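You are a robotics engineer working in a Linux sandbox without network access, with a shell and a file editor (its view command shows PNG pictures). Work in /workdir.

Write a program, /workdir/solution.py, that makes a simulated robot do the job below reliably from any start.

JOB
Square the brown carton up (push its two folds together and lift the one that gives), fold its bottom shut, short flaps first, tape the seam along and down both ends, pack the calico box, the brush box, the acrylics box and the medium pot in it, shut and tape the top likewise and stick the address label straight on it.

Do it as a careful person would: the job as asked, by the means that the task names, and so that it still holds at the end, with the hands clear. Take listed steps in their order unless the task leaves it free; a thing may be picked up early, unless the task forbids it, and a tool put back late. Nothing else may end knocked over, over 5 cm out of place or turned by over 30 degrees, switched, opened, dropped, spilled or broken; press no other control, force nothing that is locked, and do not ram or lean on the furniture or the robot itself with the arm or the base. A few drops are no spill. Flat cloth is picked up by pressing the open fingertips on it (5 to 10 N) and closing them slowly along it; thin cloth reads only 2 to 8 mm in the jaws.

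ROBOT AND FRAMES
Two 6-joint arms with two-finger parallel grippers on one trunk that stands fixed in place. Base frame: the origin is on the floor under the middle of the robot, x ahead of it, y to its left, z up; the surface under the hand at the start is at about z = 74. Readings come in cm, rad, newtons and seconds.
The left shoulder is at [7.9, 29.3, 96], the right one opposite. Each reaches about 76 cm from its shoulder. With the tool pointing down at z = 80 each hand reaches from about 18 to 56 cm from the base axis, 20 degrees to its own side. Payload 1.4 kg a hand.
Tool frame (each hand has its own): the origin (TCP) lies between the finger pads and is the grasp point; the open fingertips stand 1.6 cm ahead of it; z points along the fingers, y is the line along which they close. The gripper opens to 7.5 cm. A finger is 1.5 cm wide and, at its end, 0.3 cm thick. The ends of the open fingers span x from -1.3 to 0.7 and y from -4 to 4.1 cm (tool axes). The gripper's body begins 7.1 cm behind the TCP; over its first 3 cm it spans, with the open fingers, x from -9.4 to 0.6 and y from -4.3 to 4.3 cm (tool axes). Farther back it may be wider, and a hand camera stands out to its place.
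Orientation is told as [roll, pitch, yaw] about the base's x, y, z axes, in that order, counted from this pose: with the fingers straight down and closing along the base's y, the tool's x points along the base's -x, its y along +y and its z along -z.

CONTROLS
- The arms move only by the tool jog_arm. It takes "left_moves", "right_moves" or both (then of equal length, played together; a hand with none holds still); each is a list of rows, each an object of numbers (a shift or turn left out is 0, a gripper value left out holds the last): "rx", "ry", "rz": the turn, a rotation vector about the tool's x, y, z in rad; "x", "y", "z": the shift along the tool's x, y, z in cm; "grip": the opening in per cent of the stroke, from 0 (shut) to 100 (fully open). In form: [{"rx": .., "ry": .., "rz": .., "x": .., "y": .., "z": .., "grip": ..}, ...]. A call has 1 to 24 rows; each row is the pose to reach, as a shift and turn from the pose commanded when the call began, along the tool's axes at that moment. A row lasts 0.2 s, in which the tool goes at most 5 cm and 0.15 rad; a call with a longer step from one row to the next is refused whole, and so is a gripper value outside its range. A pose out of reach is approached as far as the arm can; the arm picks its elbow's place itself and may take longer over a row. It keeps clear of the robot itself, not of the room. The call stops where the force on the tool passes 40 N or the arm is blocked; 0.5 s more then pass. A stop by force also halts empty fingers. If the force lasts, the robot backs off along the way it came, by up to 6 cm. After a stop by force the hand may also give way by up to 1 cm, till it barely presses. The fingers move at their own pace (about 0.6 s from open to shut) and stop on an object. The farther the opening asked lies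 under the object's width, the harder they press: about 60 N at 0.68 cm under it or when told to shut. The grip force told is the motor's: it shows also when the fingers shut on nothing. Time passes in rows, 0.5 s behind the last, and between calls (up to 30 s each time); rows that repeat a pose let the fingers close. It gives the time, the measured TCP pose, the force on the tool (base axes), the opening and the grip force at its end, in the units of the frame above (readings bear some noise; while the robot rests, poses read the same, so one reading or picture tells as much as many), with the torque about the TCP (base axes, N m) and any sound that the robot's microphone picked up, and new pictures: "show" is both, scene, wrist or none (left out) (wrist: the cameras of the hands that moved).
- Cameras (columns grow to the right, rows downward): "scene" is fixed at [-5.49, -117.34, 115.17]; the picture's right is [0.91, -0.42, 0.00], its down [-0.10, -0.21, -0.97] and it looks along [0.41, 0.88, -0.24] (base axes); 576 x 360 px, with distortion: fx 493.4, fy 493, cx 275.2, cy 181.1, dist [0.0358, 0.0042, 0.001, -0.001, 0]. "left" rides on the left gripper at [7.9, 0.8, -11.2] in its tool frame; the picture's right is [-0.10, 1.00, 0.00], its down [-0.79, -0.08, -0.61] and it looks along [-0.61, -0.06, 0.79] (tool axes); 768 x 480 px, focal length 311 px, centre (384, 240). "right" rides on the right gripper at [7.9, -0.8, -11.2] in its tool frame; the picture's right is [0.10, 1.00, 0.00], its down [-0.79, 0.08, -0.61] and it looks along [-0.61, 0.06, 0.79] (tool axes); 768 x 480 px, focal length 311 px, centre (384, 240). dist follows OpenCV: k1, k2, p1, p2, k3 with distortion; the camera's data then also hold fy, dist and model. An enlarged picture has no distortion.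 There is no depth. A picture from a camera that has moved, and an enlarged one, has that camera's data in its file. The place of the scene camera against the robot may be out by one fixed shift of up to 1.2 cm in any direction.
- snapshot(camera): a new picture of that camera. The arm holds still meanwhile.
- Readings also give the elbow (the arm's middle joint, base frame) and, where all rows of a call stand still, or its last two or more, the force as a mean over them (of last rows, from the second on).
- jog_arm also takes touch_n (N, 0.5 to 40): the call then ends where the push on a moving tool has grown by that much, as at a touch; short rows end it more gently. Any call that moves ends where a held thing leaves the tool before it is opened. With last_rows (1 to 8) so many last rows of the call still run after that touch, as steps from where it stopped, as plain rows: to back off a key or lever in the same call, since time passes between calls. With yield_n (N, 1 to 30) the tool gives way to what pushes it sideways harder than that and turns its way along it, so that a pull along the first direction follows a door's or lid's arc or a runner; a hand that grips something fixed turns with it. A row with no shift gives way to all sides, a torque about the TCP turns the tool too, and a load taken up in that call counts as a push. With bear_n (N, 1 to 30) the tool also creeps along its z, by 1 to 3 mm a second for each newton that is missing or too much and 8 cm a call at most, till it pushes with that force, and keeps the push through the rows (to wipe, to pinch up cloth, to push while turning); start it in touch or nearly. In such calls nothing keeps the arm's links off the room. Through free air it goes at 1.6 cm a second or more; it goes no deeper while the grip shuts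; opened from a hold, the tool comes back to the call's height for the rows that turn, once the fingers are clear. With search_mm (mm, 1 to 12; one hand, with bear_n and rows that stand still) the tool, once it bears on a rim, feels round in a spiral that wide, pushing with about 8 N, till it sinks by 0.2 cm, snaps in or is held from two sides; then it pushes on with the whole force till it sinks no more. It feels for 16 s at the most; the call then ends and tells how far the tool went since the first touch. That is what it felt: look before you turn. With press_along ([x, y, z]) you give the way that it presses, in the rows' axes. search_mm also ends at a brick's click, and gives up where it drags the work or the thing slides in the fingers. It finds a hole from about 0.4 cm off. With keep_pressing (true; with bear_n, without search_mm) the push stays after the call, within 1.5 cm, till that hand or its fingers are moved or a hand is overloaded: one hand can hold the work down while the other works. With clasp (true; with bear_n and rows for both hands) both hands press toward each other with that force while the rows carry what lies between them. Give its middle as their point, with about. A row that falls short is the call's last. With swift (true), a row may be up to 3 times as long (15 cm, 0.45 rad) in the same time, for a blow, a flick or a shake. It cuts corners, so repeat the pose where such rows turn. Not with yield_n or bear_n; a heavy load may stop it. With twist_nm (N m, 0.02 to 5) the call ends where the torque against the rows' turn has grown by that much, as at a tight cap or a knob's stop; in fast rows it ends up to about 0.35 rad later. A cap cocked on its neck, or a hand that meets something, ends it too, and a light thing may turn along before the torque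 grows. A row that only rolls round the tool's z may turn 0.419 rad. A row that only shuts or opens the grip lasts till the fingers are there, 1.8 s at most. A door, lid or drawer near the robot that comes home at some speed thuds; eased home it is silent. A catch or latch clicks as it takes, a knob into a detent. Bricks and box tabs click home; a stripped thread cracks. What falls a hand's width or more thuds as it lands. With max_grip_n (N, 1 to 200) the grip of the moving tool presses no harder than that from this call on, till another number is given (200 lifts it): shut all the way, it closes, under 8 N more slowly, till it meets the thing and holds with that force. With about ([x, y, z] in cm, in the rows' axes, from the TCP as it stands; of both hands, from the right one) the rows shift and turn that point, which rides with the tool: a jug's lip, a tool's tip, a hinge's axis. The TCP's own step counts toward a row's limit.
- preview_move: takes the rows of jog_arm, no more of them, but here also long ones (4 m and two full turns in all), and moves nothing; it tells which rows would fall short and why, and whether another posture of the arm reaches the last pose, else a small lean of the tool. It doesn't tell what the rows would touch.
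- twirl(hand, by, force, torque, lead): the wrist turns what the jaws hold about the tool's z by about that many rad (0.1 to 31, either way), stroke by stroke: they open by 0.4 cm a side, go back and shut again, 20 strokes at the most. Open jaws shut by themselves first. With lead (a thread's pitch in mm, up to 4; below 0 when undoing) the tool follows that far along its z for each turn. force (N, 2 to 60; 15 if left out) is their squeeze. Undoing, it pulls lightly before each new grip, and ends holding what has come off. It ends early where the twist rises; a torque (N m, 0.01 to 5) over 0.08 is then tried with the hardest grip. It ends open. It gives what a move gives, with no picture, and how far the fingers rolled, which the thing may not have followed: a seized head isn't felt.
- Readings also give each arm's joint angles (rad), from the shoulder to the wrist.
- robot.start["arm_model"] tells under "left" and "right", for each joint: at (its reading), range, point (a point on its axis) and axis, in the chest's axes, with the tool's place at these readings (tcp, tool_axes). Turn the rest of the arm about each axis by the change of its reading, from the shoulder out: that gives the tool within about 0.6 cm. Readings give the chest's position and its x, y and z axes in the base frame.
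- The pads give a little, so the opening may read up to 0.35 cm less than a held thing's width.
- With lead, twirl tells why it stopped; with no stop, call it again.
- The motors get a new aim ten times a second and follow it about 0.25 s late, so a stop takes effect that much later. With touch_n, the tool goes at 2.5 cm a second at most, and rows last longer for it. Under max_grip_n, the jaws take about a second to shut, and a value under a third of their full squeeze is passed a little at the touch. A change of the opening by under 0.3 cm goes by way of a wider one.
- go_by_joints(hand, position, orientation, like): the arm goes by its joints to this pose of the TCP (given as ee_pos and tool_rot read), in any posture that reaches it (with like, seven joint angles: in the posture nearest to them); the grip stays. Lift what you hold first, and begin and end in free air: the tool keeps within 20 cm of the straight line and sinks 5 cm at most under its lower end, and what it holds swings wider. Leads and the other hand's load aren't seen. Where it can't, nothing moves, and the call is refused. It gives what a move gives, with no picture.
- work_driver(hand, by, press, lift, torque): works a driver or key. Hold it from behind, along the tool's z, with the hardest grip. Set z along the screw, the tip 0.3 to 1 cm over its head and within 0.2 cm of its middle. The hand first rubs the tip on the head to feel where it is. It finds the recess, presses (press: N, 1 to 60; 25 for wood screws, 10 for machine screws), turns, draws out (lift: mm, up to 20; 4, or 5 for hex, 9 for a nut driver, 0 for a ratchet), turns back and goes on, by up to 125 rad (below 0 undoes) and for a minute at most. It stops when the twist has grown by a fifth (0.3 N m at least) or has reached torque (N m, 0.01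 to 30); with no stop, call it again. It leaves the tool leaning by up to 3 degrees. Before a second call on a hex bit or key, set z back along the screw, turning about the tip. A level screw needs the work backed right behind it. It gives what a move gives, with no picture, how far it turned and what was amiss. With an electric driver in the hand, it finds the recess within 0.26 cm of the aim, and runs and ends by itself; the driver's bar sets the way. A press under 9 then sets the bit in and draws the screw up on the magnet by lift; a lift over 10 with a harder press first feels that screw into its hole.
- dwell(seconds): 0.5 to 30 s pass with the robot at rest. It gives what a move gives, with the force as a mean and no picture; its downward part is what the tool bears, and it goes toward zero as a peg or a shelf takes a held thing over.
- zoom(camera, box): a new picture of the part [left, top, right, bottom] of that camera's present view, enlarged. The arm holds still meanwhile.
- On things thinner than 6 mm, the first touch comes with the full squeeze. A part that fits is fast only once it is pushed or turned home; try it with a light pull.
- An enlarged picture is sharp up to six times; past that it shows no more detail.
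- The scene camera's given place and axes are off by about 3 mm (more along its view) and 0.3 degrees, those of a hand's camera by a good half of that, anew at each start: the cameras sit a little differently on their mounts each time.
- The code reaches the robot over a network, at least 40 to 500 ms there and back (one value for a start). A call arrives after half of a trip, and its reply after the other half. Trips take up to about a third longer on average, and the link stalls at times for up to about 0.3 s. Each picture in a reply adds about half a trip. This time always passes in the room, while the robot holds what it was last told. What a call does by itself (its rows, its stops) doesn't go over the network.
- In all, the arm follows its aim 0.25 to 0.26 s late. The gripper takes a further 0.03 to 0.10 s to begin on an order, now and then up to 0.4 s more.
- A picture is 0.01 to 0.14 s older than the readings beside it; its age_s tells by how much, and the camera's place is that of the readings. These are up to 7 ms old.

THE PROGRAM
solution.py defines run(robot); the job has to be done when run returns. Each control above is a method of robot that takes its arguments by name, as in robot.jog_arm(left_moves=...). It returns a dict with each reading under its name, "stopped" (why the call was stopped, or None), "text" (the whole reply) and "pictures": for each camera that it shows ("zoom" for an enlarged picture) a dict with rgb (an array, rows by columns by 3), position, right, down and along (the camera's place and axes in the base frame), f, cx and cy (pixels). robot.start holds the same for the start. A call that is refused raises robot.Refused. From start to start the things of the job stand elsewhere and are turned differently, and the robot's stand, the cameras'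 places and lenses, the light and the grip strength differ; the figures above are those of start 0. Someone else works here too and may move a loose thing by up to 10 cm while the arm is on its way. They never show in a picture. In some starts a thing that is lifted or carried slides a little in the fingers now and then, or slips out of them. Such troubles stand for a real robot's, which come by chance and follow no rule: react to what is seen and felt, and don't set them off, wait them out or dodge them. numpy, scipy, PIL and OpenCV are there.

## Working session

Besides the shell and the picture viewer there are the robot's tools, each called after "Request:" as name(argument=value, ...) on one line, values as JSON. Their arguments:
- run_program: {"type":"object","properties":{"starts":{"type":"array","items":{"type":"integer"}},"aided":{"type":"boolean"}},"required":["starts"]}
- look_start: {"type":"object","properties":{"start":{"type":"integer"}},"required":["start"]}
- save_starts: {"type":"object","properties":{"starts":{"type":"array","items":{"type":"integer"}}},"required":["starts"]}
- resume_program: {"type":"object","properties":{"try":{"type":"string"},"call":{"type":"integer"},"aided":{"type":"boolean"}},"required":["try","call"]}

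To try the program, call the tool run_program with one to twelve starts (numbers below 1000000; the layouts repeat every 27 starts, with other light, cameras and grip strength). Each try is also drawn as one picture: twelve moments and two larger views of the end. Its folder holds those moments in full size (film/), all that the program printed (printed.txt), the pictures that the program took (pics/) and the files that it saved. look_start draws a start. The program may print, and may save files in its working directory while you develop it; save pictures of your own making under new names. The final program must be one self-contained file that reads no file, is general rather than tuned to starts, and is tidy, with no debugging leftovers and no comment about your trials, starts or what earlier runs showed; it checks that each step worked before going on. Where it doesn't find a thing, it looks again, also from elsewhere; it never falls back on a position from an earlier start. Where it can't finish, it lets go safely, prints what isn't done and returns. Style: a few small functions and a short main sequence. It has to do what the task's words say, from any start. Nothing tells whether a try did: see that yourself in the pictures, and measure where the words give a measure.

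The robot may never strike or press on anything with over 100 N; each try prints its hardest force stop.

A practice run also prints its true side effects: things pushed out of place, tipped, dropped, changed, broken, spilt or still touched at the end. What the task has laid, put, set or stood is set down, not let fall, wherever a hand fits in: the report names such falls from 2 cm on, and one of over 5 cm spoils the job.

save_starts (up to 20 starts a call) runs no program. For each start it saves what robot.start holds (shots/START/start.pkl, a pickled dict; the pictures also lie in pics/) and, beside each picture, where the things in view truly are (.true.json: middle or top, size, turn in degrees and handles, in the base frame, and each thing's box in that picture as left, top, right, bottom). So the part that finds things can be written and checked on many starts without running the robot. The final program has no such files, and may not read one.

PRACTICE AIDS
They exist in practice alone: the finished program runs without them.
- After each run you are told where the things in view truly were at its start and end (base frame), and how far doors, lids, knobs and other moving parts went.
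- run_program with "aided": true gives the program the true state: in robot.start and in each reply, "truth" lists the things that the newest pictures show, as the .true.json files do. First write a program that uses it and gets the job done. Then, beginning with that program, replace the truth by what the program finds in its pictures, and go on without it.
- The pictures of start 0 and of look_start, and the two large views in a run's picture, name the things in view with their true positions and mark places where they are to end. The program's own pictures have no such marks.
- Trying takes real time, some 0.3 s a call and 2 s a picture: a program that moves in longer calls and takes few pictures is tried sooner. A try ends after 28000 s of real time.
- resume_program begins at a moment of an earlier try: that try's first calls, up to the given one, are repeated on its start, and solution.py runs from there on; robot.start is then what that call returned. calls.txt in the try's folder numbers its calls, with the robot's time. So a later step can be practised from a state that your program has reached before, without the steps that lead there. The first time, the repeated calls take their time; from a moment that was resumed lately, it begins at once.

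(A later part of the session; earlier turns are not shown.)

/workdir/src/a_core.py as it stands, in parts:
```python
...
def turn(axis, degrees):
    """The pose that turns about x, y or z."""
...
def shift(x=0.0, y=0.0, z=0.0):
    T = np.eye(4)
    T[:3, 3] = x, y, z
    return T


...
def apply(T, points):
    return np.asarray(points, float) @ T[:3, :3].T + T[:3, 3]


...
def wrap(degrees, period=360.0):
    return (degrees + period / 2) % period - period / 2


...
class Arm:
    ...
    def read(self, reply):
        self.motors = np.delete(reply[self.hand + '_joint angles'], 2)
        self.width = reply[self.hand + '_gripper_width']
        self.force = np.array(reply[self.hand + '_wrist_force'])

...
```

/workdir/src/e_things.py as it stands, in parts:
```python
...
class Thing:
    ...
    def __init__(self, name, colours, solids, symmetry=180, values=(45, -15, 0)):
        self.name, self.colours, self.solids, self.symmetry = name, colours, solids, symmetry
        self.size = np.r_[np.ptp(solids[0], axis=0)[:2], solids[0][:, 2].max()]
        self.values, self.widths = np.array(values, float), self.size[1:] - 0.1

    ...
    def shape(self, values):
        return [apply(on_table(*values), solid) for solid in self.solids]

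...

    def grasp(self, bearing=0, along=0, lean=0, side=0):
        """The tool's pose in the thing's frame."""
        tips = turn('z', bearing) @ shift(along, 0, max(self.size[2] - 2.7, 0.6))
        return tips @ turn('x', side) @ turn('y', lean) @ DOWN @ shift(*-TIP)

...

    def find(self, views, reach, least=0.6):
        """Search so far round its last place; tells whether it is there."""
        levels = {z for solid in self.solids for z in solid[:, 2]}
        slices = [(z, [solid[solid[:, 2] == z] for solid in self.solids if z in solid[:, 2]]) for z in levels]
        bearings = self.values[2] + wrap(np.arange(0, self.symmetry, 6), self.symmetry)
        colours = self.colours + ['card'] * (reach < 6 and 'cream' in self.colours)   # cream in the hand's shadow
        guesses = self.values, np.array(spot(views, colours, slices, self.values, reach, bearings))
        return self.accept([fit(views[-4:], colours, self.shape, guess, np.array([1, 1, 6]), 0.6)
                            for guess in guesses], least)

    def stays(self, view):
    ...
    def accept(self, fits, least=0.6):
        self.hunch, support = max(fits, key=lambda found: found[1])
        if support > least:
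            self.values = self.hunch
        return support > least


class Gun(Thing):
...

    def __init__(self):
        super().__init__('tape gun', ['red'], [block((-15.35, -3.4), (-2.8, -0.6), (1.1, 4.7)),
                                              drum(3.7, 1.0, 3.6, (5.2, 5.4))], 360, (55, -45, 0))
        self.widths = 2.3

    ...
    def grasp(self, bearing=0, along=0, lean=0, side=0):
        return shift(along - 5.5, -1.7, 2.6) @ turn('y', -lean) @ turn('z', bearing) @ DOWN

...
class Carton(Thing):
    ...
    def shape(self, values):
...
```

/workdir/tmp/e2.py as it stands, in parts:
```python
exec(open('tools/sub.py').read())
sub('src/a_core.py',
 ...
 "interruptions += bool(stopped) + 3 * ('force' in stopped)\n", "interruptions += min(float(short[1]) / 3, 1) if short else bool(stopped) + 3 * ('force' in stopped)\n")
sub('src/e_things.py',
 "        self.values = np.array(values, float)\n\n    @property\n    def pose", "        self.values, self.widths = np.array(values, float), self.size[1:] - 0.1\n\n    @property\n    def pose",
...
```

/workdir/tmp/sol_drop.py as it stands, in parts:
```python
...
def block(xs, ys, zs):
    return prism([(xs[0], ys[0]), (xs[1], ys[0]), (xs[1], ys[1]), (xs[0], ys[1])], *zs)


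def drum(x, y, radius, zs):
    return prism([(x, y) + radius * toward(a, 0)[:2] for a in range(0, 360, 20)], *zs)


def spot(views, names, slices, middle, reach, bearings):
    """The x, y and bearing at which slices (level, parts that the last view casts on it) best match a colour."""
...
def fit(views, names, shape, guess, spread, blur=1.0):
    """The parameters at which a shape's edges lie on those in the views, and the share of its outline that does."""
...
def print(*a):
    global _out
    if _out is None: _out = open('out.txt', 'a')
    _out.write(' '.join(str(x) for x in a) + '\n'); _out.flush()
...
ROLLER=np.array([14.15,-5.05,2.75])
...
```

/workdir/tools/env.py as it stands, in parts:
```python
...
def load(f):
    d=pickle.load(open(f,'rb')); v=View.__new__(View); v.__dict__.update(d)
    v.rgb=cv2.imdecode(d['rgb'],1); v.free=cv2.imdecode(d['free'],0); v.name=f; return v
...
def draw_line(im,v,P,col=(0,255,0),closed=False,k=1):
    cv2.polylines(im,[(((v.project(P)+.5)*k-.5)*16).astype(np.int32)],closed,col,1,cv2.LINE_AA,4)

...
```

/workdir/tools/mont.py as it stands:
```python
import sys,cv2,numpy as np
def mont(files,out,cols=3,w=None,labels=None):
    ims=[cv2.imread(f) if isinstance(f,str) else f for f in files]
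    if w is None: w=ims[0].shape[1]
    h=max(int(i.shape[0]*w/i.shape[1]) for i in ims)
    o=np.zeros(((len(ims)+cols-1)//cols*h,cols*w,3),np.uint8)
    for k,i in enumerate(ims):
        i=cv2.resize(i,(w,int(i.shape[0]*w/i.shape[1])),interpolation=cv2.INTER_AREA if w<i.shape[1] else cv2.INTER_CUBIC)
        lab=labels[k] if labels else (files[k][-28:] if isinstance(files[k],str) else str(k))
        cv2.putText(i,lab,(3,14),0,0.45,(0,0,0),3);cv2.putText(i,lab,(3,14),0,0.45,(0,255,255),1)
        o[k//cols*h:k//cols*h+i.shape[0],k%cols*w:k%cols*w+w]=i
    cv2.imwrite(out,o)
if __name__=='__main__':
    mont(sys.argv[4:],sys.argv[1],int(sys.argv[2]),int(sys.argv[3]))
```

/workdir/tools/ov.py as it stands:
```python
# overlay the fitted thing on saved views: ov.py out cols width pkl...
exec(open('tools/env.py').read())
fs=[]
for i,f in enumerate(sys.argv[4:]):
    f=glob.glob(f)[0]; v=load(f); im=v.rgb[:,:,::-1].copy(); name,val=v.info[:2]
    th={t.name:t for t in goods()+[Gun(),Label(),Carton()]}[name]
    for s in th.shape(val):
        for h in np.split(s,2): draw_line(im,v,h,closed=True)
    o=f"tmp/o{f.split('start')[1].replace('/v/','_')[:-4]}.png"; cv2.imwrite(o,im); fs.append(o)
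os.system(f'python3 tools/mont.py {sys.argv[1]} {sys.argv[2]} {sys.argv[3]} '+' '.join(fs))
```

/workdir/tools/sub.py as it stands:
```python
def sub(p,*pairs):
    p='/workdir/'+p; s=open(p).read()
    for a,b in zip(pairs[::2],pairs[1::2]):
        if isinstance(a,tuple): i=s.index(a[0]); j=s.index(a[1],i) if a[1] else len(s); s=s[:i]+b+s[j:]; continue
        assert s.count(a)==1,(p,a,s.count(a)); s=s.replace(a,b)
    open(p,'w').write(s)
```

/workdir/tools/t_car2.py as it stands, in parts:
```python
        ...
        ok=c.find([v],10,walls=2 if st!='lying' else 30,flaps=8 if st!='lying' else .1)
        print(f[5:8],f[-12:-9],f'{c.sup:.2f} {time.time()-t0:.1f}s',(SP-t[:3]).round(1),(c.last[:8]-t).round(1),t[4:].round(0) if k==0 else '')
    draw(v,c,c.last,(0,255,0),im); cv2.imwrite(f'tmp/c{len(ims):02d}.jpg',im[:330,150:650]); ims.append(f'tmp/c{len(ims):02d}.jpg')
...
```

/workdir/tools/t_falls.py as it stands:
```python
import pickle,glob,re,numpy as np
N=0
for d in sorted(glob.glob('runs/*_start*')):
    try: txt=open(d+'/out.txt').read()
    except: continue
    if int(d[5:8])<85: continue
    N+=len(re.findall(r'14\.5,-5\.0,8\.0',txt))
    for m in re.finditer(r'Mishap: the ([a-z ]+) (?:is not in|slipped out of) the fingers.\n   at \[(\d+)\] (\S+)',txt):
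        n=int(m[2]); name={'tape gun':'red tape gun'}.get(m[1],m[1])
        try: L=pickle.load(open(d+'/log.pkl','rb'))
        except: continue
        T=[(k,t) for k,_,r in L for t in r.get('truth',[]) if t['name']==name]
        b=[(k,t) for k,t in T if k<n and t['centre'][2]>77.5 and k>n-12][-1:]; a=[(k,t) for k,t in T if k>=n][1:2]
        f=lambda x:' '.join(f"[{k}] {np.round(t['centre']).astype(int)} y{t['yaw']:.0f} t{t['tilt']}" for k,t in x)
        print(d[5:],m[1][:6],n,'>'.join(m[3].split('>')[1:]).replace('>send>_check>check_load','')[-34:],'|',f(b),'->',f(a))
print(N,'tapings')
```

```bash
cd /workdir && cat > tools/t_gunviews.py <<'E'
import glob,pickle,collections
out=collections.OrderedDict()
for f in sorted(glob.glob('runs/1[01]*/v/*ftap.pkl')):
    d=pickle.load(open(f,'rb')); t=d['truth'].get('red tape gun')
    if t and t['tilt']>8: out.setdefault((f.split('/')[1],tuple(round(x) for x in t['centre']),round(t['yaw']),round(t['tilt'])),[]).append(f.split('/')[-1][:3])
for k,v in out.items(): print(k,v[:8],len(v))
E
python3 tools/t_gunviews.py; python3 tools/t_falls.py 2>&1 | grep -i gun | tail -30
```

```text
('114_start128', (55, -61, 77), 137, 176) ['241', '247', '249', '272', '278', '280', '307', '315'] 15
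('119_start133', (60, -29, 79), 152, 90) ['123', '126', '128', '130', '143', '148', '150', '163'] 20
111_start104 tape g 71 ready_gun>carry>put_down>swing |  -> [72] [ 62 -55  77] y23 t0
118_start138 tape g 89 ready_gun>carry>put_down>move |  -> [90] [ 58 -50  77] y43 t0
```

```bash
cd /workdir && python3 tools/mont.py tmp/o.png 2 700 runs/119_start133/v/123_ftap.jpg runs/119_start133/v/128_ftap.jpg runs/114_start128/v/241_ftap.jpg runs/114_start128/v/247_ftap.jpg runs/119_start133/v/098_ftap.jpg runs/118_start155/v/230_ftap.jpg; cat tools/t_falls.py; python3 - <<'E'
import pickle
for f in ['119_start133/v/123','114_start128/v/241','118_start155/v/230','118_start151/v/531','119_start133/v/098']:
    d=pickle.load(open(f'/workdir/runs/{f}_ftap.pkl','rb')); print(f,{k:v for k,v in d['truth']['red tape gun'].items() if k not in('box','name')})
E
```

```text
import pickle,glob,re,numpy as np
N=0
for d in sorted(glob.glob('runs/*_start*')):
    try: txt=open(d+'/out.txt').read()
    except: continue
    if int(d[5:8])<85: continue
    N+=len(re.findall(r'14\.5,-5\.0,8\.0',txt))
    for m in re.finditer(r'Mishap: the ([a-z ]+) (?:is not in|slipped out of) the fingers.\n   at \[(\d+)\] (\S+)',txt):
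        n=int(m[2]); name={'tape gun':'red tape gun'}.get(m[1],m[1])
        try: L=pickle.load(open(d+'/log.pkl','rb'))
        except: continue
        T=[(k,t) for k,_,r in L for t in r.get('truth',[]) if t['name']==name]
        b=[(k,t) for k,t in T if k<n and t['centre'][2]>77.5 and k>n-12][-1:]; a=[(k,t) for k,t in T if k>=n][1:2]
        f=lambda x:' '.join(f"[{k}] {np.round(t['centre']).astype(int)} y{t['yaw']:.0f} t{t['tilt']}" for k,t in x)
        print(d[5:],m[1][:6],n,'>'.join(m[3].split('>')[1:]).replace('>send>_check>check_load','')[-34:],'|',f(b),'->',f(a))
print(N,'tapings')
119_start133/v/123 {'centre': [60.5, -29.1, 78.9], 'size': [30.7, 12.5, 5.8], 'yaw': 152.0, 'tilt': 90, 'foot_top_z': [67.6, 90.3], 'handles': [[68.7, -33.4, 77.2]]}
114_start128/v/241 {'centre': [54.8, -60.7, 76.7], 'size': [30.7, 12.5, 5.8], 'yaw': 137.0, 'tilt': 176, 'foot_top_z': [72.7, 80.8], 'handles': [[60.4, -68.3, 76.1]]}Traceback (most recent call last):
  File "<stdin>", line 3, in <module>
KeyError: 'red tape gun'
```

View /workdir/tmp/o.png

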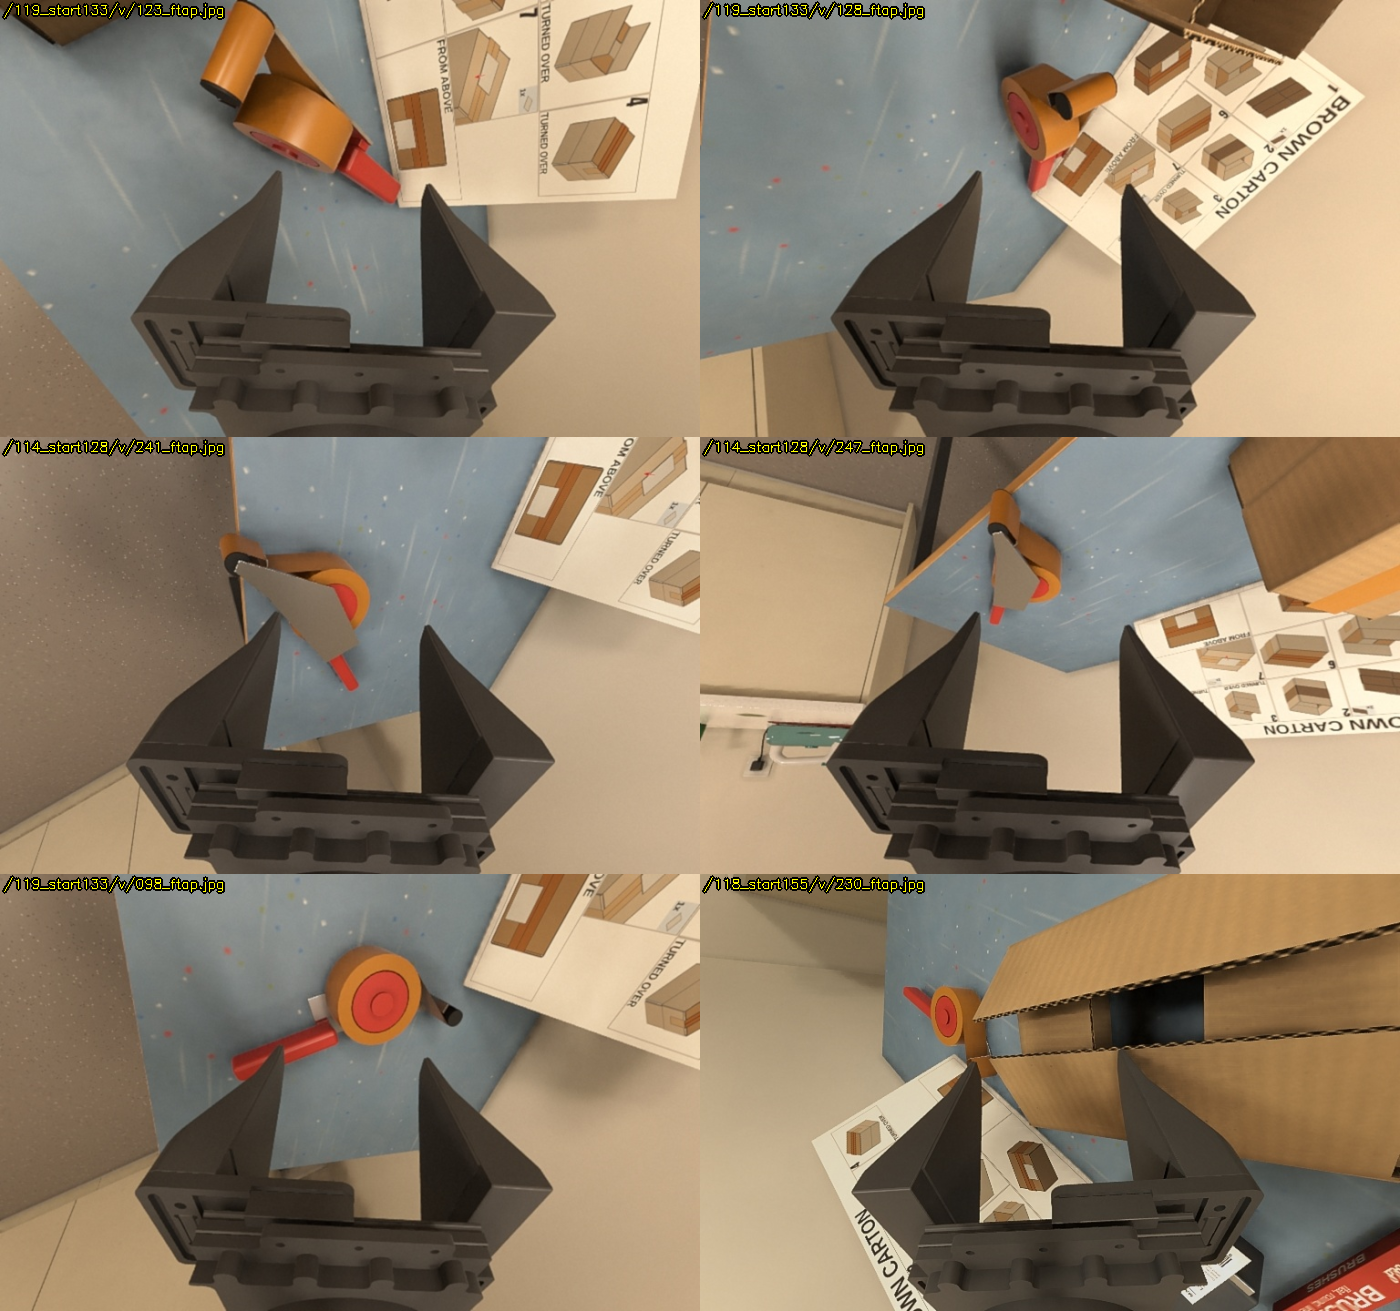

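```bash
cd /workdir && cat tools/t_map.py tools/benches.py; cat src/g_square.py; python3 tools/t_map.py 19 0 >/dev/null 2>&1
```

```text
exec(open('tools/benches.py').read())
ims=[]
for s in map(int,sys.argv[1:]):
    b=bench_for(s); d=sorted(glob.glob(f'/workdir/runs/*_start{s}/v/*_sv15.pkl'))[-1].split('/v/')[0]; V,_=survey_views(d)
    F=[v.flatten(shift(*b.CORNER),(100,150),4) for v in V]
    im=np.ma.median(np.ma.array([f for f,m in F],mask=[np.repeat(m[...,None]==0,3,2) for f,m in F]),axis=0).filled(0).astype(np.uint8)[:,:,::-1].copy()
    cv2.drawContours(im,cv2.findContours(cv2.resize(b.bare,None,fx=4,fy=4,interpolation=0),cv2.RETR_LIST,1)[0],-1,(0,255,0))
    for t in b.things:
        for p in t.bulk(): cv2.polylines(im,[((apply(t.pose,p[:len(p)//2])-b.CORNER)[:,:2]*4).astype(np.int32)],True,(0,0,255))
    ims.append(im.transpose(1,0,2)[::-1,::-1])
cv2.imwrite('tmp/o.png',np.hstack(ims))
# benches for all surveyed layouts (cached values)
exec(open('/workdir/tools/env.py').read()); exec(open('/workdir/tools/ck.py').read())
def bench_for(s):
    global survey
    d=sorted(glob.glob(f'/workdir/runs/*_start{s}/v/*_sv15.pkl'))[-1].split('/v/')[0]; ck=pickle.load(open(d+'/ck_cal.pkl','rb'))
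    class Rb: start=ck['start']
    rig=Rig(Rb)
    for h,e in ck['arms'].items(): rig.arms[h].__dict__.update(e)
    c=f'/workdir/tmp/bench{s}.pkl'
    if not os.path.exists(c):
        survey=lambda rig:survey_views(d)[0]; b=Bench(rig); pickle.dump(([t.values for t in b.things],b.bare),open(c,'wb'))
    V,bare=pickle.load(open(c,'rb')); b=Bench.__new__(Bench); b.rig,b.carton,b.gun,b.label,b.goods=rig,Carton(),Gun(),Label(),goods(); b.things=[b.carton,b.gun,b.label]+b.goods; b.bare=bare
    for t,v in zip(b.things,V): t.values=v
    b.truth=ck['truth']; return b
ALL=sorted({int(f.split('_start')[1].split('/')[0]) for f in glob.glob('/workdir/runs/*/v/*_sv15.pkl')})


# ---------------------------------------------------------------- squaring the carton up

def space(xs, ys, at=(0, 0, 0)):
    return Thing('space', [], [block(xs, ys, (0, 9))], values=at)


def relay(bench):
    """Where the left hand lays things down for the right one."""
    return space((-22, -15), (-2, 15), bench.stand)


def pinning(y, z):
    """The left fingertips over the lying carton's lowest flap, from the middle of its lower wall."""
    return hand_at([-1.5, y, z], [0.55, 0.7, -0.8], [-1, 0, 0])


def make_room(bench):
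    """Choose where the carton is to be squared and where it is to stand, and move the goods out of the way."""
    def room_from_body(place):
        return min(place[0], 47) + min(bench.rig.left.body_room(on_table(*place) @ shift(-7.5) @ pinning(-14, 2)), 3)
    fixtures = [bench.label, bench.gun]
    mats = bench.places(space((-27, 19), (-7, 13)), (47.5, -22.5, -78), range(-48, 7, 6), fixtures)
    bench.mat = max(itertools.islice(mats, 200), key=room_from_body, default=None)
    bench.site = next(bench.places(space((-6, 16), (-7, 12)), (45.7, -15, -42), [0], [bench.label]), None)
    require(bench.mat is not None and bench.site is not None, 'there is no room to work')
    kept = [space((-22.5, 19), (-12.3, 12.3), values) for values in (bench.mat, bench.carton.values[:3])]
    kept.append(space((-13, 17), (-12.3, 12.3), bench.stand))
    for thing in bench.goods:
        if min(room.distance(apply(thing.pose, thing.foot())) for room in kept) < 0.3:
            set_aside(bench, thing, kept + [relay(bench)])


def at_fold(arm, C, point, squeeze=0.0, lift=0.0, tilt=0.0):
    """Shut fingertips beside a point of the lying carton, and their push."""
    along = [tilt + 0.18 - 0.1 * arm.side, 0.25, -1]
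    T = C @ shift(0.3 * arm.side) @ hand_at(point, along, [0, -1, 0])
    return arm.within_reach(T, 0.5), C[:3, :3] @ [-arm.side * squeeze, 0, lift]


def at_folds(rig, *stages):
    """Both hands' ways through stages of (carton's pose, distance from its fold, height, squeeze, lift)."""
    return [[at_fold(arm, C, [arm.side * (18.5 + off), -1, z], *push) for C, off, z, *push in stages]
            for arm in rig.arms.values()]


def span(rig):
    return np.linalg.norm(apply(rig.left.pose, TIP) - apply(rig.right.pose, TIP))


def touch_folds(bench):
    """Take the flat carton between the fingertips; tells whether it is between them."""
    rig, C = bench.rig, bench.carton.pose
    bench.travel(*(way[0][0] for way in at_folds(rig, (C, 1.8, 2.5))), jaws=(0, 0))
    rig.move(*at_folds(rig, (C, 1.8, 0.3), (C, 1.7, 0.3, 0, -2), (C, 1.6, 0.3, 0, -4), (C, 0, 0.3, 3, -4),
                       (C, 0, 0.3, 7, -5)), speed=3.5)
    return span(rig) > 36.3


def slide_flat(bench, place):
    """Slide the flat carton between the fingertips to a place."""
    rig, C, goal = bench.rig, bench.carton.pose, on_table(*place)
    if touch_folds(bench):
        beyond = 1.6 / np.dot(gap(C, goal), [1, 0.2])   # the soft arms trail
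        rig.move(*at_folds(rig, *((blend(C, goal, s), 0, 0.3, 6, -2) for s in np.linspace(0, 1 + beyond, 5))), speed=8)
        bench.carton.values[:3], C = place, goal
    rig.move(*at_folds(rig, (C, 0, 0.5), (C, 1, 1), (C, 1.5, 3)))


def right_fold(angle, y):
    """Where the right fold is, from the middle of the lower wall, when the walls stand at an angle."""
    return np.array([11, y, 0.3]) + 15 * toward(0, -angle)


def push_folds(bench, peak):
    """Push the two folds together, and lift the right one as it gives."""
    rig, B = bench.rig, bench.carton.pose @ shift(-7.5)

    def follow(*steps):
        stop, push = [], []
        for angle, force in steps:
            fold = right_fold(angle, -1)
            stop.append(at_fold(rig.left, B, [-11, -1, 0.3], 0.6 * force, -12, max(angle - 45, 0) / 120))
            squeeze, _, down = force * unit(fold - [-11, -1, 0.3])
            push.append(at_fold(rig.right, B, fold - 0.55 * UP, squeeze, -down))
        return rig.move(stop, push, speed=8)
    if touch_folds(bench):
        follow((2, 9), (2, 18))
        follow((6, peak), (20, peak - 5), (30, 16), (45, 11)); say('45','l','r')
        if span(rig) < 36.3:
            follow((60, 8), (75, 6), (90, 5), (75, 4), (60, 3), (40, 0))
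        else:
            follow((20, 8), (2, 6), (2, 0))
    rig.move([at_fold(rig.left, B, [-11 - z / 2, -1, 0.3 + z]) for z in (0, 4)],
             [at_fold(rig.right, B, [x, -1, 9]) for x in (25, 27)])
    bench.carton.values[:4] = *apply(B, [5.8, 0, 0])[:2], heading(B[:3, 0]), 40


def set_walls(bench, seconds):
    """Pin the carton down by a flap and hold its walls far past square, so that they spring back to square."""
    rig, carton = bench.rig, bench.carton
    angle = carton.values[3]
    B = carton.pose @ shift(-7.5 * np.cos(np.radians(angle)))

    def pin(y, z, press=0):
        return B @ pinning(y, z), -press * UP

    def wall(a, off=0.5):
        return at_fold(rig.right, B, right_fold(a, -3) - 2.5 * toward(0, -max(a, 90)) + [off, 0, 0], tilt=-a / 300)
    bench.visit(rig.left, pin(-14, 2)[0], 0)
    rig.move([pin(-10, 1.8), pin(-10, 0.8), pin(-10, 0.9, 9)], speed=8)
    bench.visit(rig.right, wall(angle, 2.5)[0], 0)
    rig.move(right=[wall(a) for a in np.linspace(angle, 139, 11)], speed=10); say('over','l','r')
    rig.robot.dwell(seconds=seconds)
    rig.move(right=[wall(a) for a in np.linspace(130, 80, 5)] + [wall(80, 2)], speed=12)
    rig.move([pin(-10, 0.8), pin(-10.5, 2.5), pin(-14, 3)], speed=8)
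    carton.values[:4] = *B[:2, 3], carton.values[2], 90
    bench.travel(right=PARK['right'])


def square_up(bench):
    carton = bench.carton
    for attempt in range(7):
        C = bench.locate(carton, carton.forms() if attempt else [])
        angle = carton.values[3]
        if angle > 86:
            return
        if angle > 20:
            set_walls(bench, 6)
        elif not close(C, on_table(*bench.mat), 3, 8):
            slide_flat(bench, bench.mat)
        else:
            push_folds(bench, 26 + attempt)
    raise Unfinished('the carton does not come square')


PIVOTS = {BOTTOM_UP: (0, -3.6, 1.2), ON_ITS_SIDE: (0, -1.3, 1.7)}   # its weight does not swing it past the turn


def clasp(axis, roll, off=0.0, aside=0.0, force=0.0):
    """Both hands' stages for holding the carton by its ends: two left fingers can roll it on one right finger."""
    left = shift(-11.35 - off) @ turn('x', roll) @ hand_at(FREE, toward(0, 37), -UP, [-1, 0, 1.6])
    right = hand_at([11.35, -aside, 0], [-0.42, 0.75, -0.5], [-0.2, -0.5, -0.75], EDGE + [0, 4.05, 0])
    return (axis @ left, force * axis[:3, 0]), (axis @ right, -force * axis[:3, 0])


def in_step(*pairs):
    return map(list, zip(*pairs))


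def lift_carton(bench, pivot, roll, by=0):
    """Clasp the carton at a pivot, roll its upper side away from the robot just over the table, and set it down."""
    rig, carton, form = bench.rig, bench.carton, bench.carton.values[3:].copy()
    start = carton.axle(pivot)
    corners = apply(inv(start) @ carton.pose, carton.bulk()[0])
    bench.travel(*(T for T, _ in clasp(start, roll, 2.2, 6)), jaws=(6.5, 1))
    rig.move(*clasp(start, roll, 2))
    rig.settle(*HANDS, tries=1)
    rig.move(*in_step(clasp(start, roll), clasp(start, roll, force=8)), speed=4, grips=dict(right=[1, 7.5, 7.5])); say('clasp','l','r')
    require(max(rig.left.lag, rig.right.lag) < 2.2, 'the carton is not clasped')
    carton.values[3:] = carton.form_in(carton.stance % 4 + 1) if by else form
    carton.values[:3] = bench.stand
    end, last = carton.axle(apply(turn('x', -by), pivot)), roll - by

    def under_way(share):
        axis = blend(start, end, share)
        axis[2, 3] = TABLE + 0.5 + by / 90 - apply(turn('x', -by * share), corners)[:, 2].min()
        return clasp(axis, roll - by * share, force=8)
    rig.move(*in_step(*map(under_way, np.linspace(0, 1, 10)), clasp(end, last, force=8)), speed=8); say('down','l','r')
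    rig.move(*in_step(clasp(end, last), clasp(end, last, 2), clasp(end, last, 2.2, 9)), speed=6,
             grips=dict(right=[7.5, 7.5, 1, 1, 1]))
    bench.locate(carton, [form])


HIGH_UP = -4, 5.3, 35     # a hold on a long flap that passes over the upright near flap
END_ON = -8.3, 4.8, 10    # one that keeps clear of the other long flap when both are half shut


def pinch_flap(bench, T):
    rig = bench.rig
    bench.visit(rig.left, T @ shift(z=-7), 4.5)
    rig.move(T, speed=10)
    rig.grip(25, left=0); say(f'pinch {rig.left.width}','l')
    require(rig.left.width > 0.1, 'the long flap is not between the fingers')


def release_flap(bench):
    rig = bench.rig
    rig.grip(left=4.5)
    rig.move(rig.left.fk(rig.left.goal) @ shift(z=-7))
    bench.locate(bench.carton)


def drag_carton(bench):
    """Draw the carton by a long flap to where it is to stand."""
    rig, carton = bench.rig, bench.carton
    hold = END_ON if carton.creased == carton.stance else HIGH_UP
    grasp = inv(carton.pose) @ astride(carton, LEFT, carton.flaps[LEFT], *hold)
    pinch_flap(bench, carton.pose @ grasp)
    carton.values[:3] = bench.stand
    rig.move(carton.pose @ grasp, speed=7)
    rig.settle('left'); say('dragged','l')
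    release_flap(bench)


def next_lift(bench, turning):
    """Give the carton a quarter turn; or set it on its stand, also where the left hand lacks the room for a turn."""
    carton = bench.carton
    pivot = PIVOTS.get(carton.stance, (0, -1.3, 0))
    hand = clasp(carton.axle(pivot), 35, 3)[0][0]
    if carton.stance == FLAT and bench.label.distance(apply(hand, hull(6.5))) < 2:
        lift_carton(bench, (0, 0, 3.5), 35)
    elif turning and (on_stand(bench) or bench.rig.left.body_room(hand) > 5.5):
        lift_carton(bench, pivot, 35, 90)
    else:
        lift_carton(bench, (0, 2, 1), 0)


def on_stand(bench):
    return close(bench.carton.pose, on_table(*bench.stand), 2.5, 7)


def stand_carton(bench, stance):
    """Bring the carton into a stance on the place where it is to stand."""
    carton = bench.carton
    for _ in range(8):
        if carton.stance == stance and on_stand(bench):
            return
        if carton.stance == stance and carton.flaps[LEFT] < 70:
            drag_carton(bench)
        else:
            next_lift(bench, carton.stance != stance)
    raise Unfinished('the carton does not stand as it should')


def find_bottom(bench):
    """The half-shut carton has much the same outline in all stances: see from which edge the tape runs down its end."""
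    carton, above = bench.carton, bench.view
    near = bench.look_at(bench.rig.left, apply(carton.pose, [-11, 0, 8]), 38, 40, carton.values[2] - 8)
    for turns in (0, 3, 1, 2):
        twin, stance = copy.copy(carton), (carton.stance - 1 + turns) % 4 + 1
        twin.values = np.r_[carton.values[:3], carton.form_in(stance)]
        if not turns or twin.find([near, above], 8):
            bottom = twin.body(twin.values) @ turn('x', 0 if stance == BOTTOM_UP else 180) @ shift(z=4.8)
            near.info = 'carton', twin.values.copy(), stance, True; keep('bottom',near); print('strip',stance,[round(100*tape_contrast(near, bottom, -11.35, z)) for z in (-2.7, -3.7, -4.7)])
            if min(tape_contrast(near, bottom, -11.35, z) for z in (-2.7, -3.7, -4.7)) > 0.15 or G.get('dry'):
                carton.values = twin.values
                return
    raise Unfinished('the taped bottom is not to be seen')


def turn_over(bench):
    for _ in range(8):
        if bench.carton.stance != BOTTOM_UP:
            find_bottom(bench)
        if bench.carton.stance == UPRIGHT:
            return
        next_lift(bench, True)
    raise Unfinished('the carton does not turn over')
```

View /workdir/tmp/o.png

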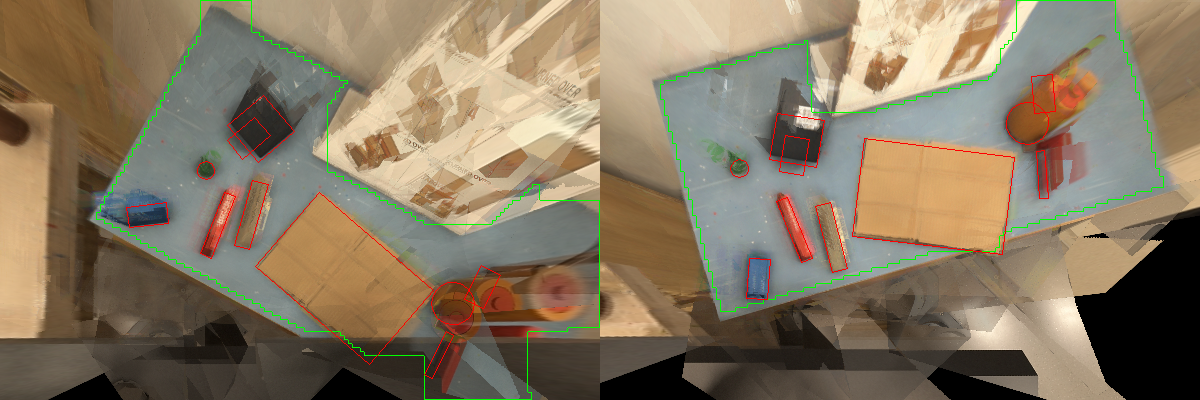

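```bash
cd /workdir && cp -r src bak/src_119 && python3 - <<'E'
exec(open('tools/sub.py').read())
sub('src/e_things.py',
'''    def find(self, views, reach, least=0.6):
        """Search so far round its last place; tells whether it is there."""
        levels = {z for solid in self.solids for z in solid[:, 2]}
        slices = [(z, [solid[solid[:, 2] == z] for solid in self.solids if z in solid[:, 2]]) for z in levels]
        bearings = self.values[2] + wrap(np.arange(0, self.symmetry, 6), self.symmetry)
        colours = self.colours + ['card'] * (reach < 6 and 'cream' in self.colours)   # cream in the hand's shadow
        guesses = self.values, np.array(spot(views, colours, slices, self.values, reach, bearings))
        return self.accept([fit(views[-4:], colours, self.shape, guess, np.array([1, 1, 6]), 0.6)
                            for guess in guesses], least)
''','''    def slices(self):
        levels = {z for solid in self.solids for z in solid[:, 2]}
        return [(z, [solid[solid[:, 2] == z] for solid in self.solids if z in solid[:, 2]]) for z in levels]

    def fits(self, views, reach):
        bearings = self.values[2] + wrap(np.arange(0, self.symmetry, 6), self.symmetry)
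        colours = self.colours + ['card'] * (reach < 6 and 'cream' in self.colours)   # cream in the hand's shadow
        guesses = self.values, np.array(spot(views, colours, self.slices(), self.values, reach, bearings))
        return [fit(views[-4:], colours, self.shape, guess, np.array([1, 1, 6]), 0.6) for guess in guesses]

    def find(self, views, reach, least=0.6):
        """Search so far round its last place; tells whether it is there."""
        return self.accept(self.fits(views, reach), least)
''',
('''    def __init__(self):
        super().__init__('tape gun',''','''    def grasp(self, bearing=0, along=0, lean=0, side=0):
        return shift(along - 5.5'''),
'''    def __init__(self, values=(55, -45, 0), quarters=0):
        """A fall may leave it rolled by some quarter turns about its handle."""
        height, pitch = ((2.9, 0), (6.85, 22), (2.5, 2), (2.9, 7))[quarters]
        self.rest = shift(0, -1.7, height) @ turn('y', -pitch) @ turn('x', -90 * quarters) @ shift(0, 1.7, -2.9)
        handle = block((-15.35, -6.3 if quarters else -3.4), (-2.8, -0.6), (1.1, 4.7))
        roll, roller = drum(3.7, 1.0, 5.3, (0.3, 5.3)), drum(*self.ROLLER[:2], 1.25, (0.3, 5.3))
        shown = ([drum(3.7, 1.0, 3.6, (5.2, 5.4))], [roller, roll], [roll[roll[:, 1] > 0.5]], [roll])[quarters]
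        super().__init__('tape gun', ['red', 'tape'][:1 + quarters], [apply(self.rest, part) for part in [handle] + shown],
                         360, values)
        self.quarters, self.widths = quarters, self.size[1] + 0.1

    def bulk(self):
        return [apply(self.rest, part) for part in (block((-15.35, -3.4), (-2.8, -0.6), (1.1, 4.7)),
                                                    drum(3.7, 1.0, 5.3, (0, 5.8)), block((6, 15.4), (-6.3, -1), (0, 5.4)))]

    def slices(self):
        return [(solid[:, 2].mean(), [solid]) for solid in self.solids] if self.quarters else super().slices()

''')
E
sed -n '/^class Gun/,/^class Label/p' src/e_things.py
cat > tools/t_fallen.py <<'E'
exec(open('tools/env.py').read())
import time
fs=[]
for f in sys.argv[1:]:
    v=load(glob.glob(f'runs/{f}_ftap.pkl'.replace(':','/v/'))[0]); t=v.truth.get('red tape gun'); o=[]; best=(0,)
    t0=time.time()
    for q in range(4):
        g=Gun(v.info[1],q); val,s=max(g.fits([v],30),key=lambda a:a[1]); o.append(f'{s:.2f} {val.round()}')
        if s>best[0]: best=s,g,val
    print(f,t and (t['centre'][:2],t['yaw'],t['tilt']),*o,f'{time.time()-t0:.1f}s')
    im=v.rgb[:,:,::-1].copy()
    if best[0]:
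      for s in best[1].shape(best[2]):
        for h in np.split(s,2): draw_line(im,v,h,closed=True)
    cv2.imwrite(f'tmp/{f}.png',im); fs.append(f'tmp/{f}.png')
os.system('python3 tools/mont.py tmp/o.png 3 600 '+' '.join(fs[:9]))
E
python3 tools/t_fallen.py 119_start133:{123,126,128,130} 114_start128:{241,247,249} 119_start133:098 118_start155:230 114_start128:{113,117,120}
```

```text
class Gun(Thing):
    ROLLER = np.array([14.15, -5.05, 2.75])
    weight, grip_force, slack = 4.0, 200, 3.6

    def __init__(self, values=(55, -45, 0), quarters=0):
        """A fall may leave it rolled by some quarter turns about its handle."""
        height, pitch = ((2.9, 0), (6.85, 22), (2.5, 2), (2.9, 7))[quarters]
        self.rest = shift(0, -1.7, height) @ turn('y', -pitch) @ turn('x', -90 * quarters) @ shift(0, 1.7, -2.9)
        handle = block((-15.35, -6.3 if quarters else -3.4), (-2.8, -0.6), (1.1, 4.7))
        roll, roller = drum(3.7, 1.0, 5.3, (0.3, 5.3)), drum(*self.ROLLER[:2], 1.25, (0.3, 5.3))
        shown = ([drum(3.7, 1.0, 3.6, (5.2, 5.4))], [roller, roll], [roll[roll[:, 1] > 0.5]], [roll])[quarters]
        super().__init__('tape gun', ['red', 'tape'][:1 + quarters], [apply(self.rest, part) for part in [handle] + shown],
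                         360, values)
        self.quarters, self.widths = quarters, self.size[1] + 0.1

    def bulk(self):
        return [apply(self.rest, part) for part in (block((-15.35, -3.4), (-2.8, -0.6), (1.1, 4.7)),
                                                    drum(3.7, 1.0, 5.3, (0, 5.8)), block((6, 15.4), (-6.3, -1), (0, 5.4)))]

    def slices(self):
        return [(solid[:, 2].mean(), [solid]) for solid in self.solids] if self.quarters else super().slices()

    def grasp(self, bearing=0, along=0, lean=0, side=0):
        return shift(along - 5.5, -1.7, 2.6) @ turn('y', -lean) @ turn('z', bearing) @ DOWN

    def styles(self):
        return {(0, along, lean): abs(lean - 30) / 15 - along for along in (-0.5, -2, -4) for lean in range(20, 51, 5)}

    @staticmethod
    def swivelled(place, by):
        """Its place after a turn about its heavy end."""
        return np.r_[apply(on_table(*place) @ shift(4) @ turn('z', by), [-4, 0, 0])[:2], place[2] + by]


class Label(Thing):
119_start133:123 ([60.5, -29.1], 152.0, 90) 0.34 [ 61. -30. 148.] 0.59 [ 60. -30. 152.] 0.62 [ 79. -38. -36.] 0.55 [ 59. -29. 150.] 1.2s
119_start133:126 ([60.5, -29.1], 152.0, 90) 0.34 [ 65. -30. -81.] 0.47 [ 60. -31. 152.] 0.37 [ 65. -29.  39.] 0.34 [ 64. -28.  48.] 1.3s
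119_start133:128 ([60.5, -29.1], 152.0, 90) 0.46 [ 63. -31. -36.] 0.56 [ 59. -30. 153.] 0.39 [ 62. -32. 151.] 0.31 [ 58. -26. 219.] 0.7s
119_start133:130 ([60.5, -29.1], 152.0, 90) 0.36 [ 63. -30. -28.] 0.56 [ 60. -31. 153.] 0.39 [ 57. -29. 154.] 0.50 [ 59. -30. 152.] 1.2s
114_start128:241 ([54.8, -60.7], 137.0, 176) 0.33 [ 51. -62. 138.] 0.22 [ 55. -63. 124.] 0.52 [ 53. -63. 137.] 0.41 [ 78. -24. 116.] 1.2s
114_start128:247 ([54.8, -60.7], 137.0, 176) 0.40 [ 60. -71. 135.] 0.43 [ 47. -55. 160.] 0.49 [ 52. -64. 136.] 0.32 [ 46. -55. 164.] 1.3s
114_start128:249 ([54.8, -60.7], 137.0, 176) 0.33 [ 70. -75. -42.] 0.21 [ 61. -64. -69.] 0.42 [ 53. -61. 129.] 0.23 [ 54. -61. 124.] 1.3s
119_start133:098 ([58.7, -48.9], 43.0, 0) 0.82 [ 59. -49.  43.] 0.23 [ 58. -49.  49.] 0.53 [ 55. -47.  71.] 0.33 [ 57. -47.  59.] 1.2s
118_start155:230 None 0.90 [  74.  -43. -127.] 0.33 [  66.  -46. -235.] 0.50 [  71.  -53. -237.] 0.29 [  74.  -55. -229.] 1.1s
114_start128:113 ([65.0, -59.5], 26.0, 0) 0.87 [ 65. -59.  25.] 0.43 [ 62. -58.  43.] 0.50 [ 62. -57.  45.] 0.42 [ 63. -57.  44.] 1.3s
114_start128:117 ([64.7, -59.8], -11.0, 0) 0.91 [ 64. -60. -12.] 0.36 [ 66. -63. 150.] 0.43 [ 63. -57.  16.] 0.35 [ 62. -58.  -2.] 1.2s
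114_start128:120 ([64.7, -59.8], -11.0, 0) 0.92 [ 65. -60. -12.] 0.27 [  76.  -74. -112.] 0.47 [ 66. -60. -12.] 0.30 [ 66. -60.  -9.] 2.5s
```

View /workdir/tmp/o.png

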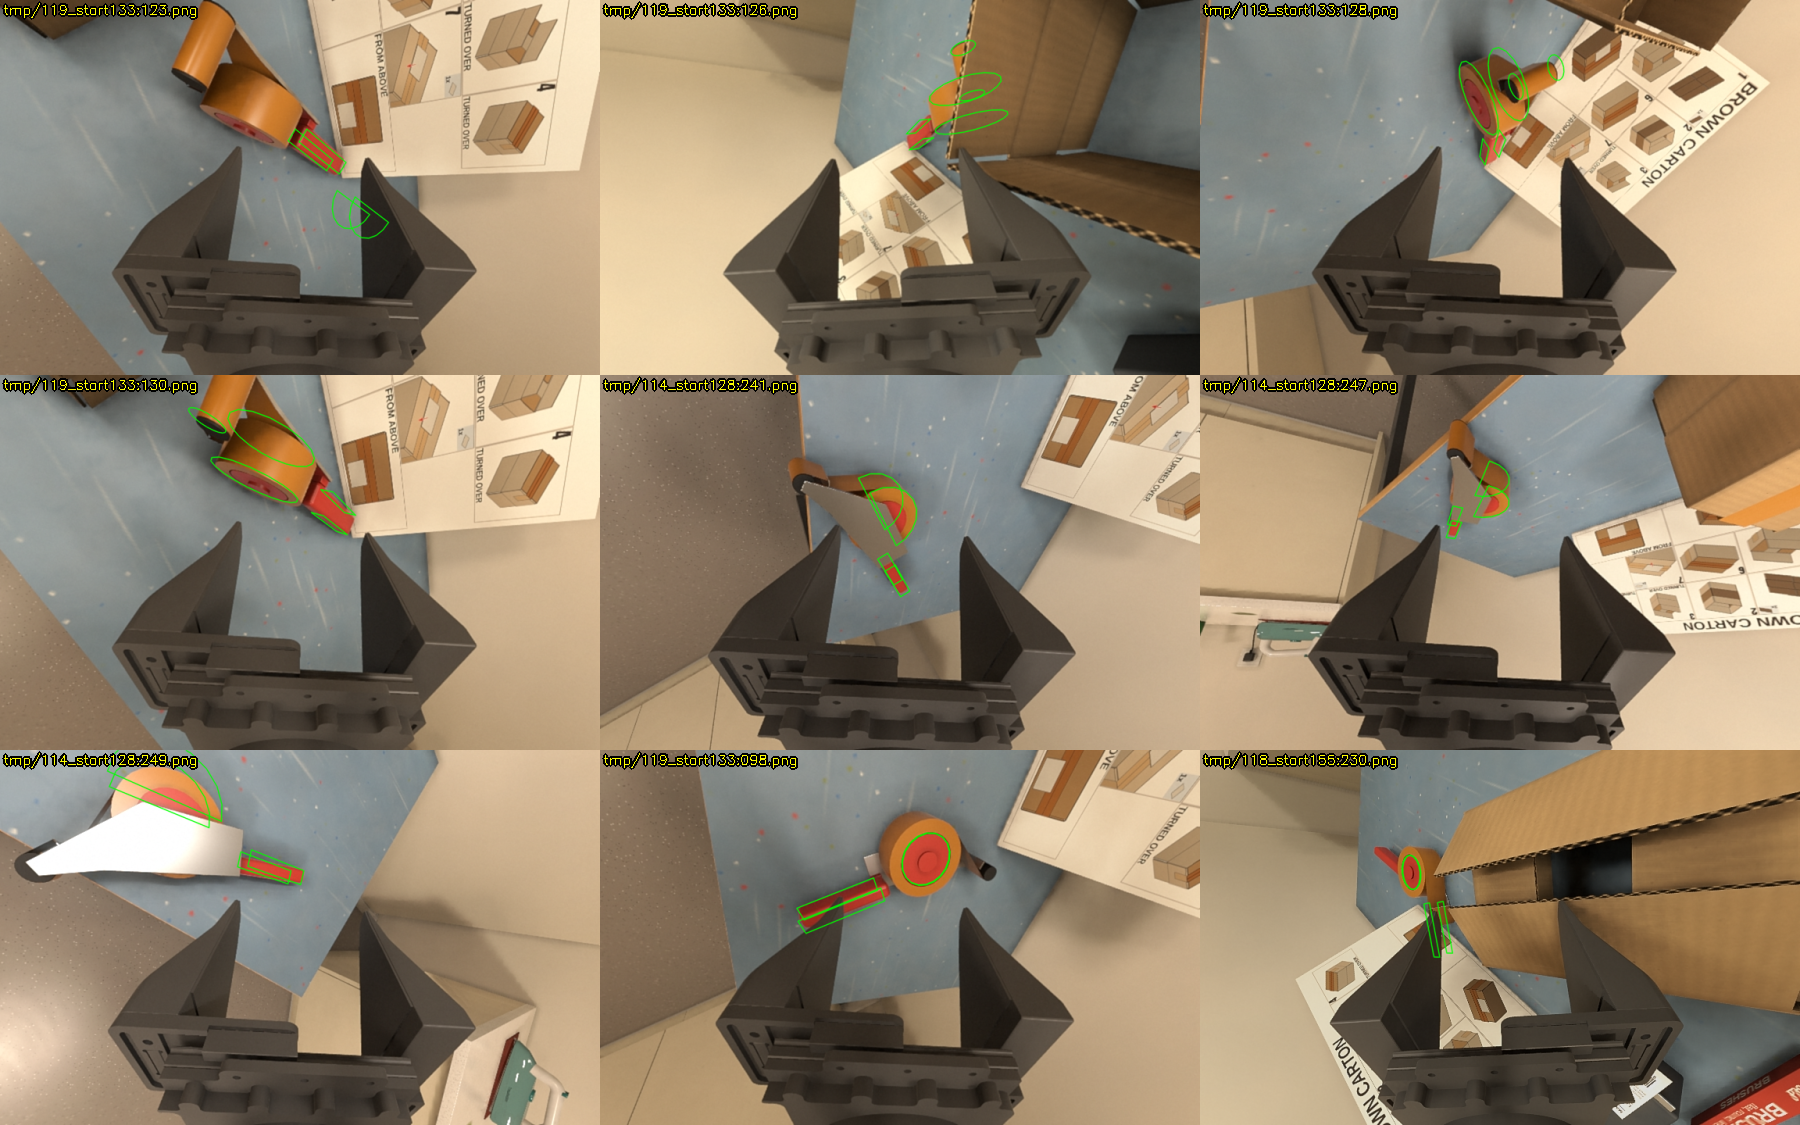

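```bash
cd /workdir && cat > tools/t_fallen.py <<'E'
exec(open('tools/env.py').read())
import time
for f in sys.argv[1:]:
    d,n=f.split(':'); V=[load(f'runs/{d}/v/{k}_ftap.pkl') for k in n.split('+')]; v=V[0]; t=v.truth.get('red tape gun') or V[-1].truth.get('red tape gun'); o=[]
    t0=time.time()
    for q in range(4):
        g=Gun((58,-50,42),q); val,s=max(g.fits(V,50),key=lambda a:a[1]); o.append(f'{s:.2f} {val.round()}')
    print(f,t and (t['centre'][:2],t['yaw'],t['tilt']),*o,f'{time.time()-t0:.1f}s')
E
python3 tools/t_fallen.py 119_start133:{123+126+128,123+128,123+128+130} 114_start128:{241+244+247,241+247,241+247+249} 118_start155:{228+230,228,251} 118_start151:{525+528+531,541}; python3 tools/ov.py tmp/o.png 3 600 runs/118_start155/v/{228,251}_ftap.pkl runs/118_start151/v/{525,531,541}_ftap.pkl runs/114_start128/v/244_ftap.pkl; ./lg 118:155 205 228 150; ./lg 118:151 500 526 150
```

```text
119_start133:123+126+128 ([60.5, -29.1], 152.0, 90) 0.33 [ 64. -30. -28.] 0.49 [ 60. -31. 153.] 0.23 [ 60. -35. 169.] 0.45 [ 59. -30. 152.] 3.0s
119_start133:123+128 ([60.5, -29.1], 152.0, 90) 0.40 [ 64. -30. -28.] 0.59 [ 59. -30. 152.] 0.28 [ 62. -35. 170.] 0.49 [ 59. -29. 152.] 2.0s
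119_start133:123+128+130 ([60.5, -29.1], 152.0, 90) 0.40 [ 64. -30. -28.] 0.62 [ 59. -30. 153.] 0.31 [ 60. -33. 163.] 0.54 [ 59. -30. 153.] 2.7s
114_start128:241+244+247 ([54.8, -60.7], 137.0, 176) 0.27 [ 56. -61. 119.] 0.21 [ 49. -55. 156.] 0.45 [ 53. -63. 136.] 0.20 [ 45. -54. 163.] 2.7s
114_start128:241+247 ([54.8, -60.7], 137.0, 176) 0.20 [ 54. -65. 136.] 0.26 [ 47. -55. 160.] 0.47 [ 53. -63. 137.] 0.27 [ 46. -54. 163.] 2.1s
114_start128:241+247+249 ([54.8, -60.7], 137.0, 176) 0.22 [ 70. -75. -43.] 0.11 [ 58. -49.  37.] 0.24 [ 66. -66. -57.] 0.07 [ 59. -49.  39.] 2.1s
118_start155:228+230 None 0.88 [ 74. -50. 106.] 0.02 [ 70. -43. 135.] 0.34 [ 72. -59. 141.] 0.35 [ 75. -55. 117.] 1.5s
118_start155:228 None 0.00 [ 58. -50.  42.] 0.22 [ 86. -44. -83.] 0.44 [ 87. -44. -75.] 0.19 [ 89. -43. -69.] 1.4s
118_start155:251 ([74.1, -49.5], 106.0, 0) 0.83 [ 74. -49. 108.] 0.10 [ 74. -47. 175.] 0.43 [ 71. -52. 130.] 0.36 [ 73. -50. 119.] 1.4s
118_start151:525+528+531 None 0.85 [ 86. -38. 146.] 0.46 [ 88. -42. 165.] 0.25 [ 84. -22. -61.] 0.63 [ 90. -42. 162.] 2.1s
118_start151:541 ([85.3, -38.6], 144.0, 0) 0.87 [ 86. -38. 146.] 0.44 [ 83. -39. 161.] 0.31 [ 88. -41. 158.] 0.37 [ 87. -39. 152.] 1.3s
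[209] find carton  s0.88 43.8,-16.3,-53.3,86.6 89,95,88,65 err .2,-.8,.3,-3.4 90 F 87 51 87 52
[211] find carton  s0.92 43.9,-15.8,-52.5,89.2 91,102,90,59 err .4,-.3,1.1,-.8 90 F 87 51 87 52
tape 23,39,30,31,62,57,56,32,30,30,24,28,0,0,3,2,2
[216] find carton  s0.72 43.6,-15.6,-53.2,91.9 85,53,85,50 err .0,-.1,.3,1.9 90 F 87 51 87 52
[219] pinch 0.29 l d.3,.1,-.5 F3,0,-2 | C.4,-.2 y0 W90 F 88 56 87 52
[221] dragged l d0,0,-.1 F7,1,-3 | C0,-.5 y0 W90 F 87 53 87 52
[226] find carton  s0.93 44.6,-14.2,-39.9,90.0 89,53,89,54 err .3,-.3,.9,.1 90 F 87 51 87 52
[228] find tape g FAILED s0.01 58.0,-28.8,41.7
[502] pinch 0.03 .97,00,-.26 l d.3,.1,.5 F-0,-1,-2 | C0,-.3 y-2 W91 F ? 90 90 90
[523] find carton  s0.79 48.9,-16.7,-35.5,88.5 97,89,111,84 err .3,0,1.5,-2.6 91 F 90 90 90 90
[523] find stuck   s0.92 49.8,-11.9,-34.3  err 0,0,.7
label True -2.1,4.5 1.1
== checkpoint label at call 523, 1377 s, real 1737
[525] find tape g FAILED s0.00 59.7,-50.2,37.3
```

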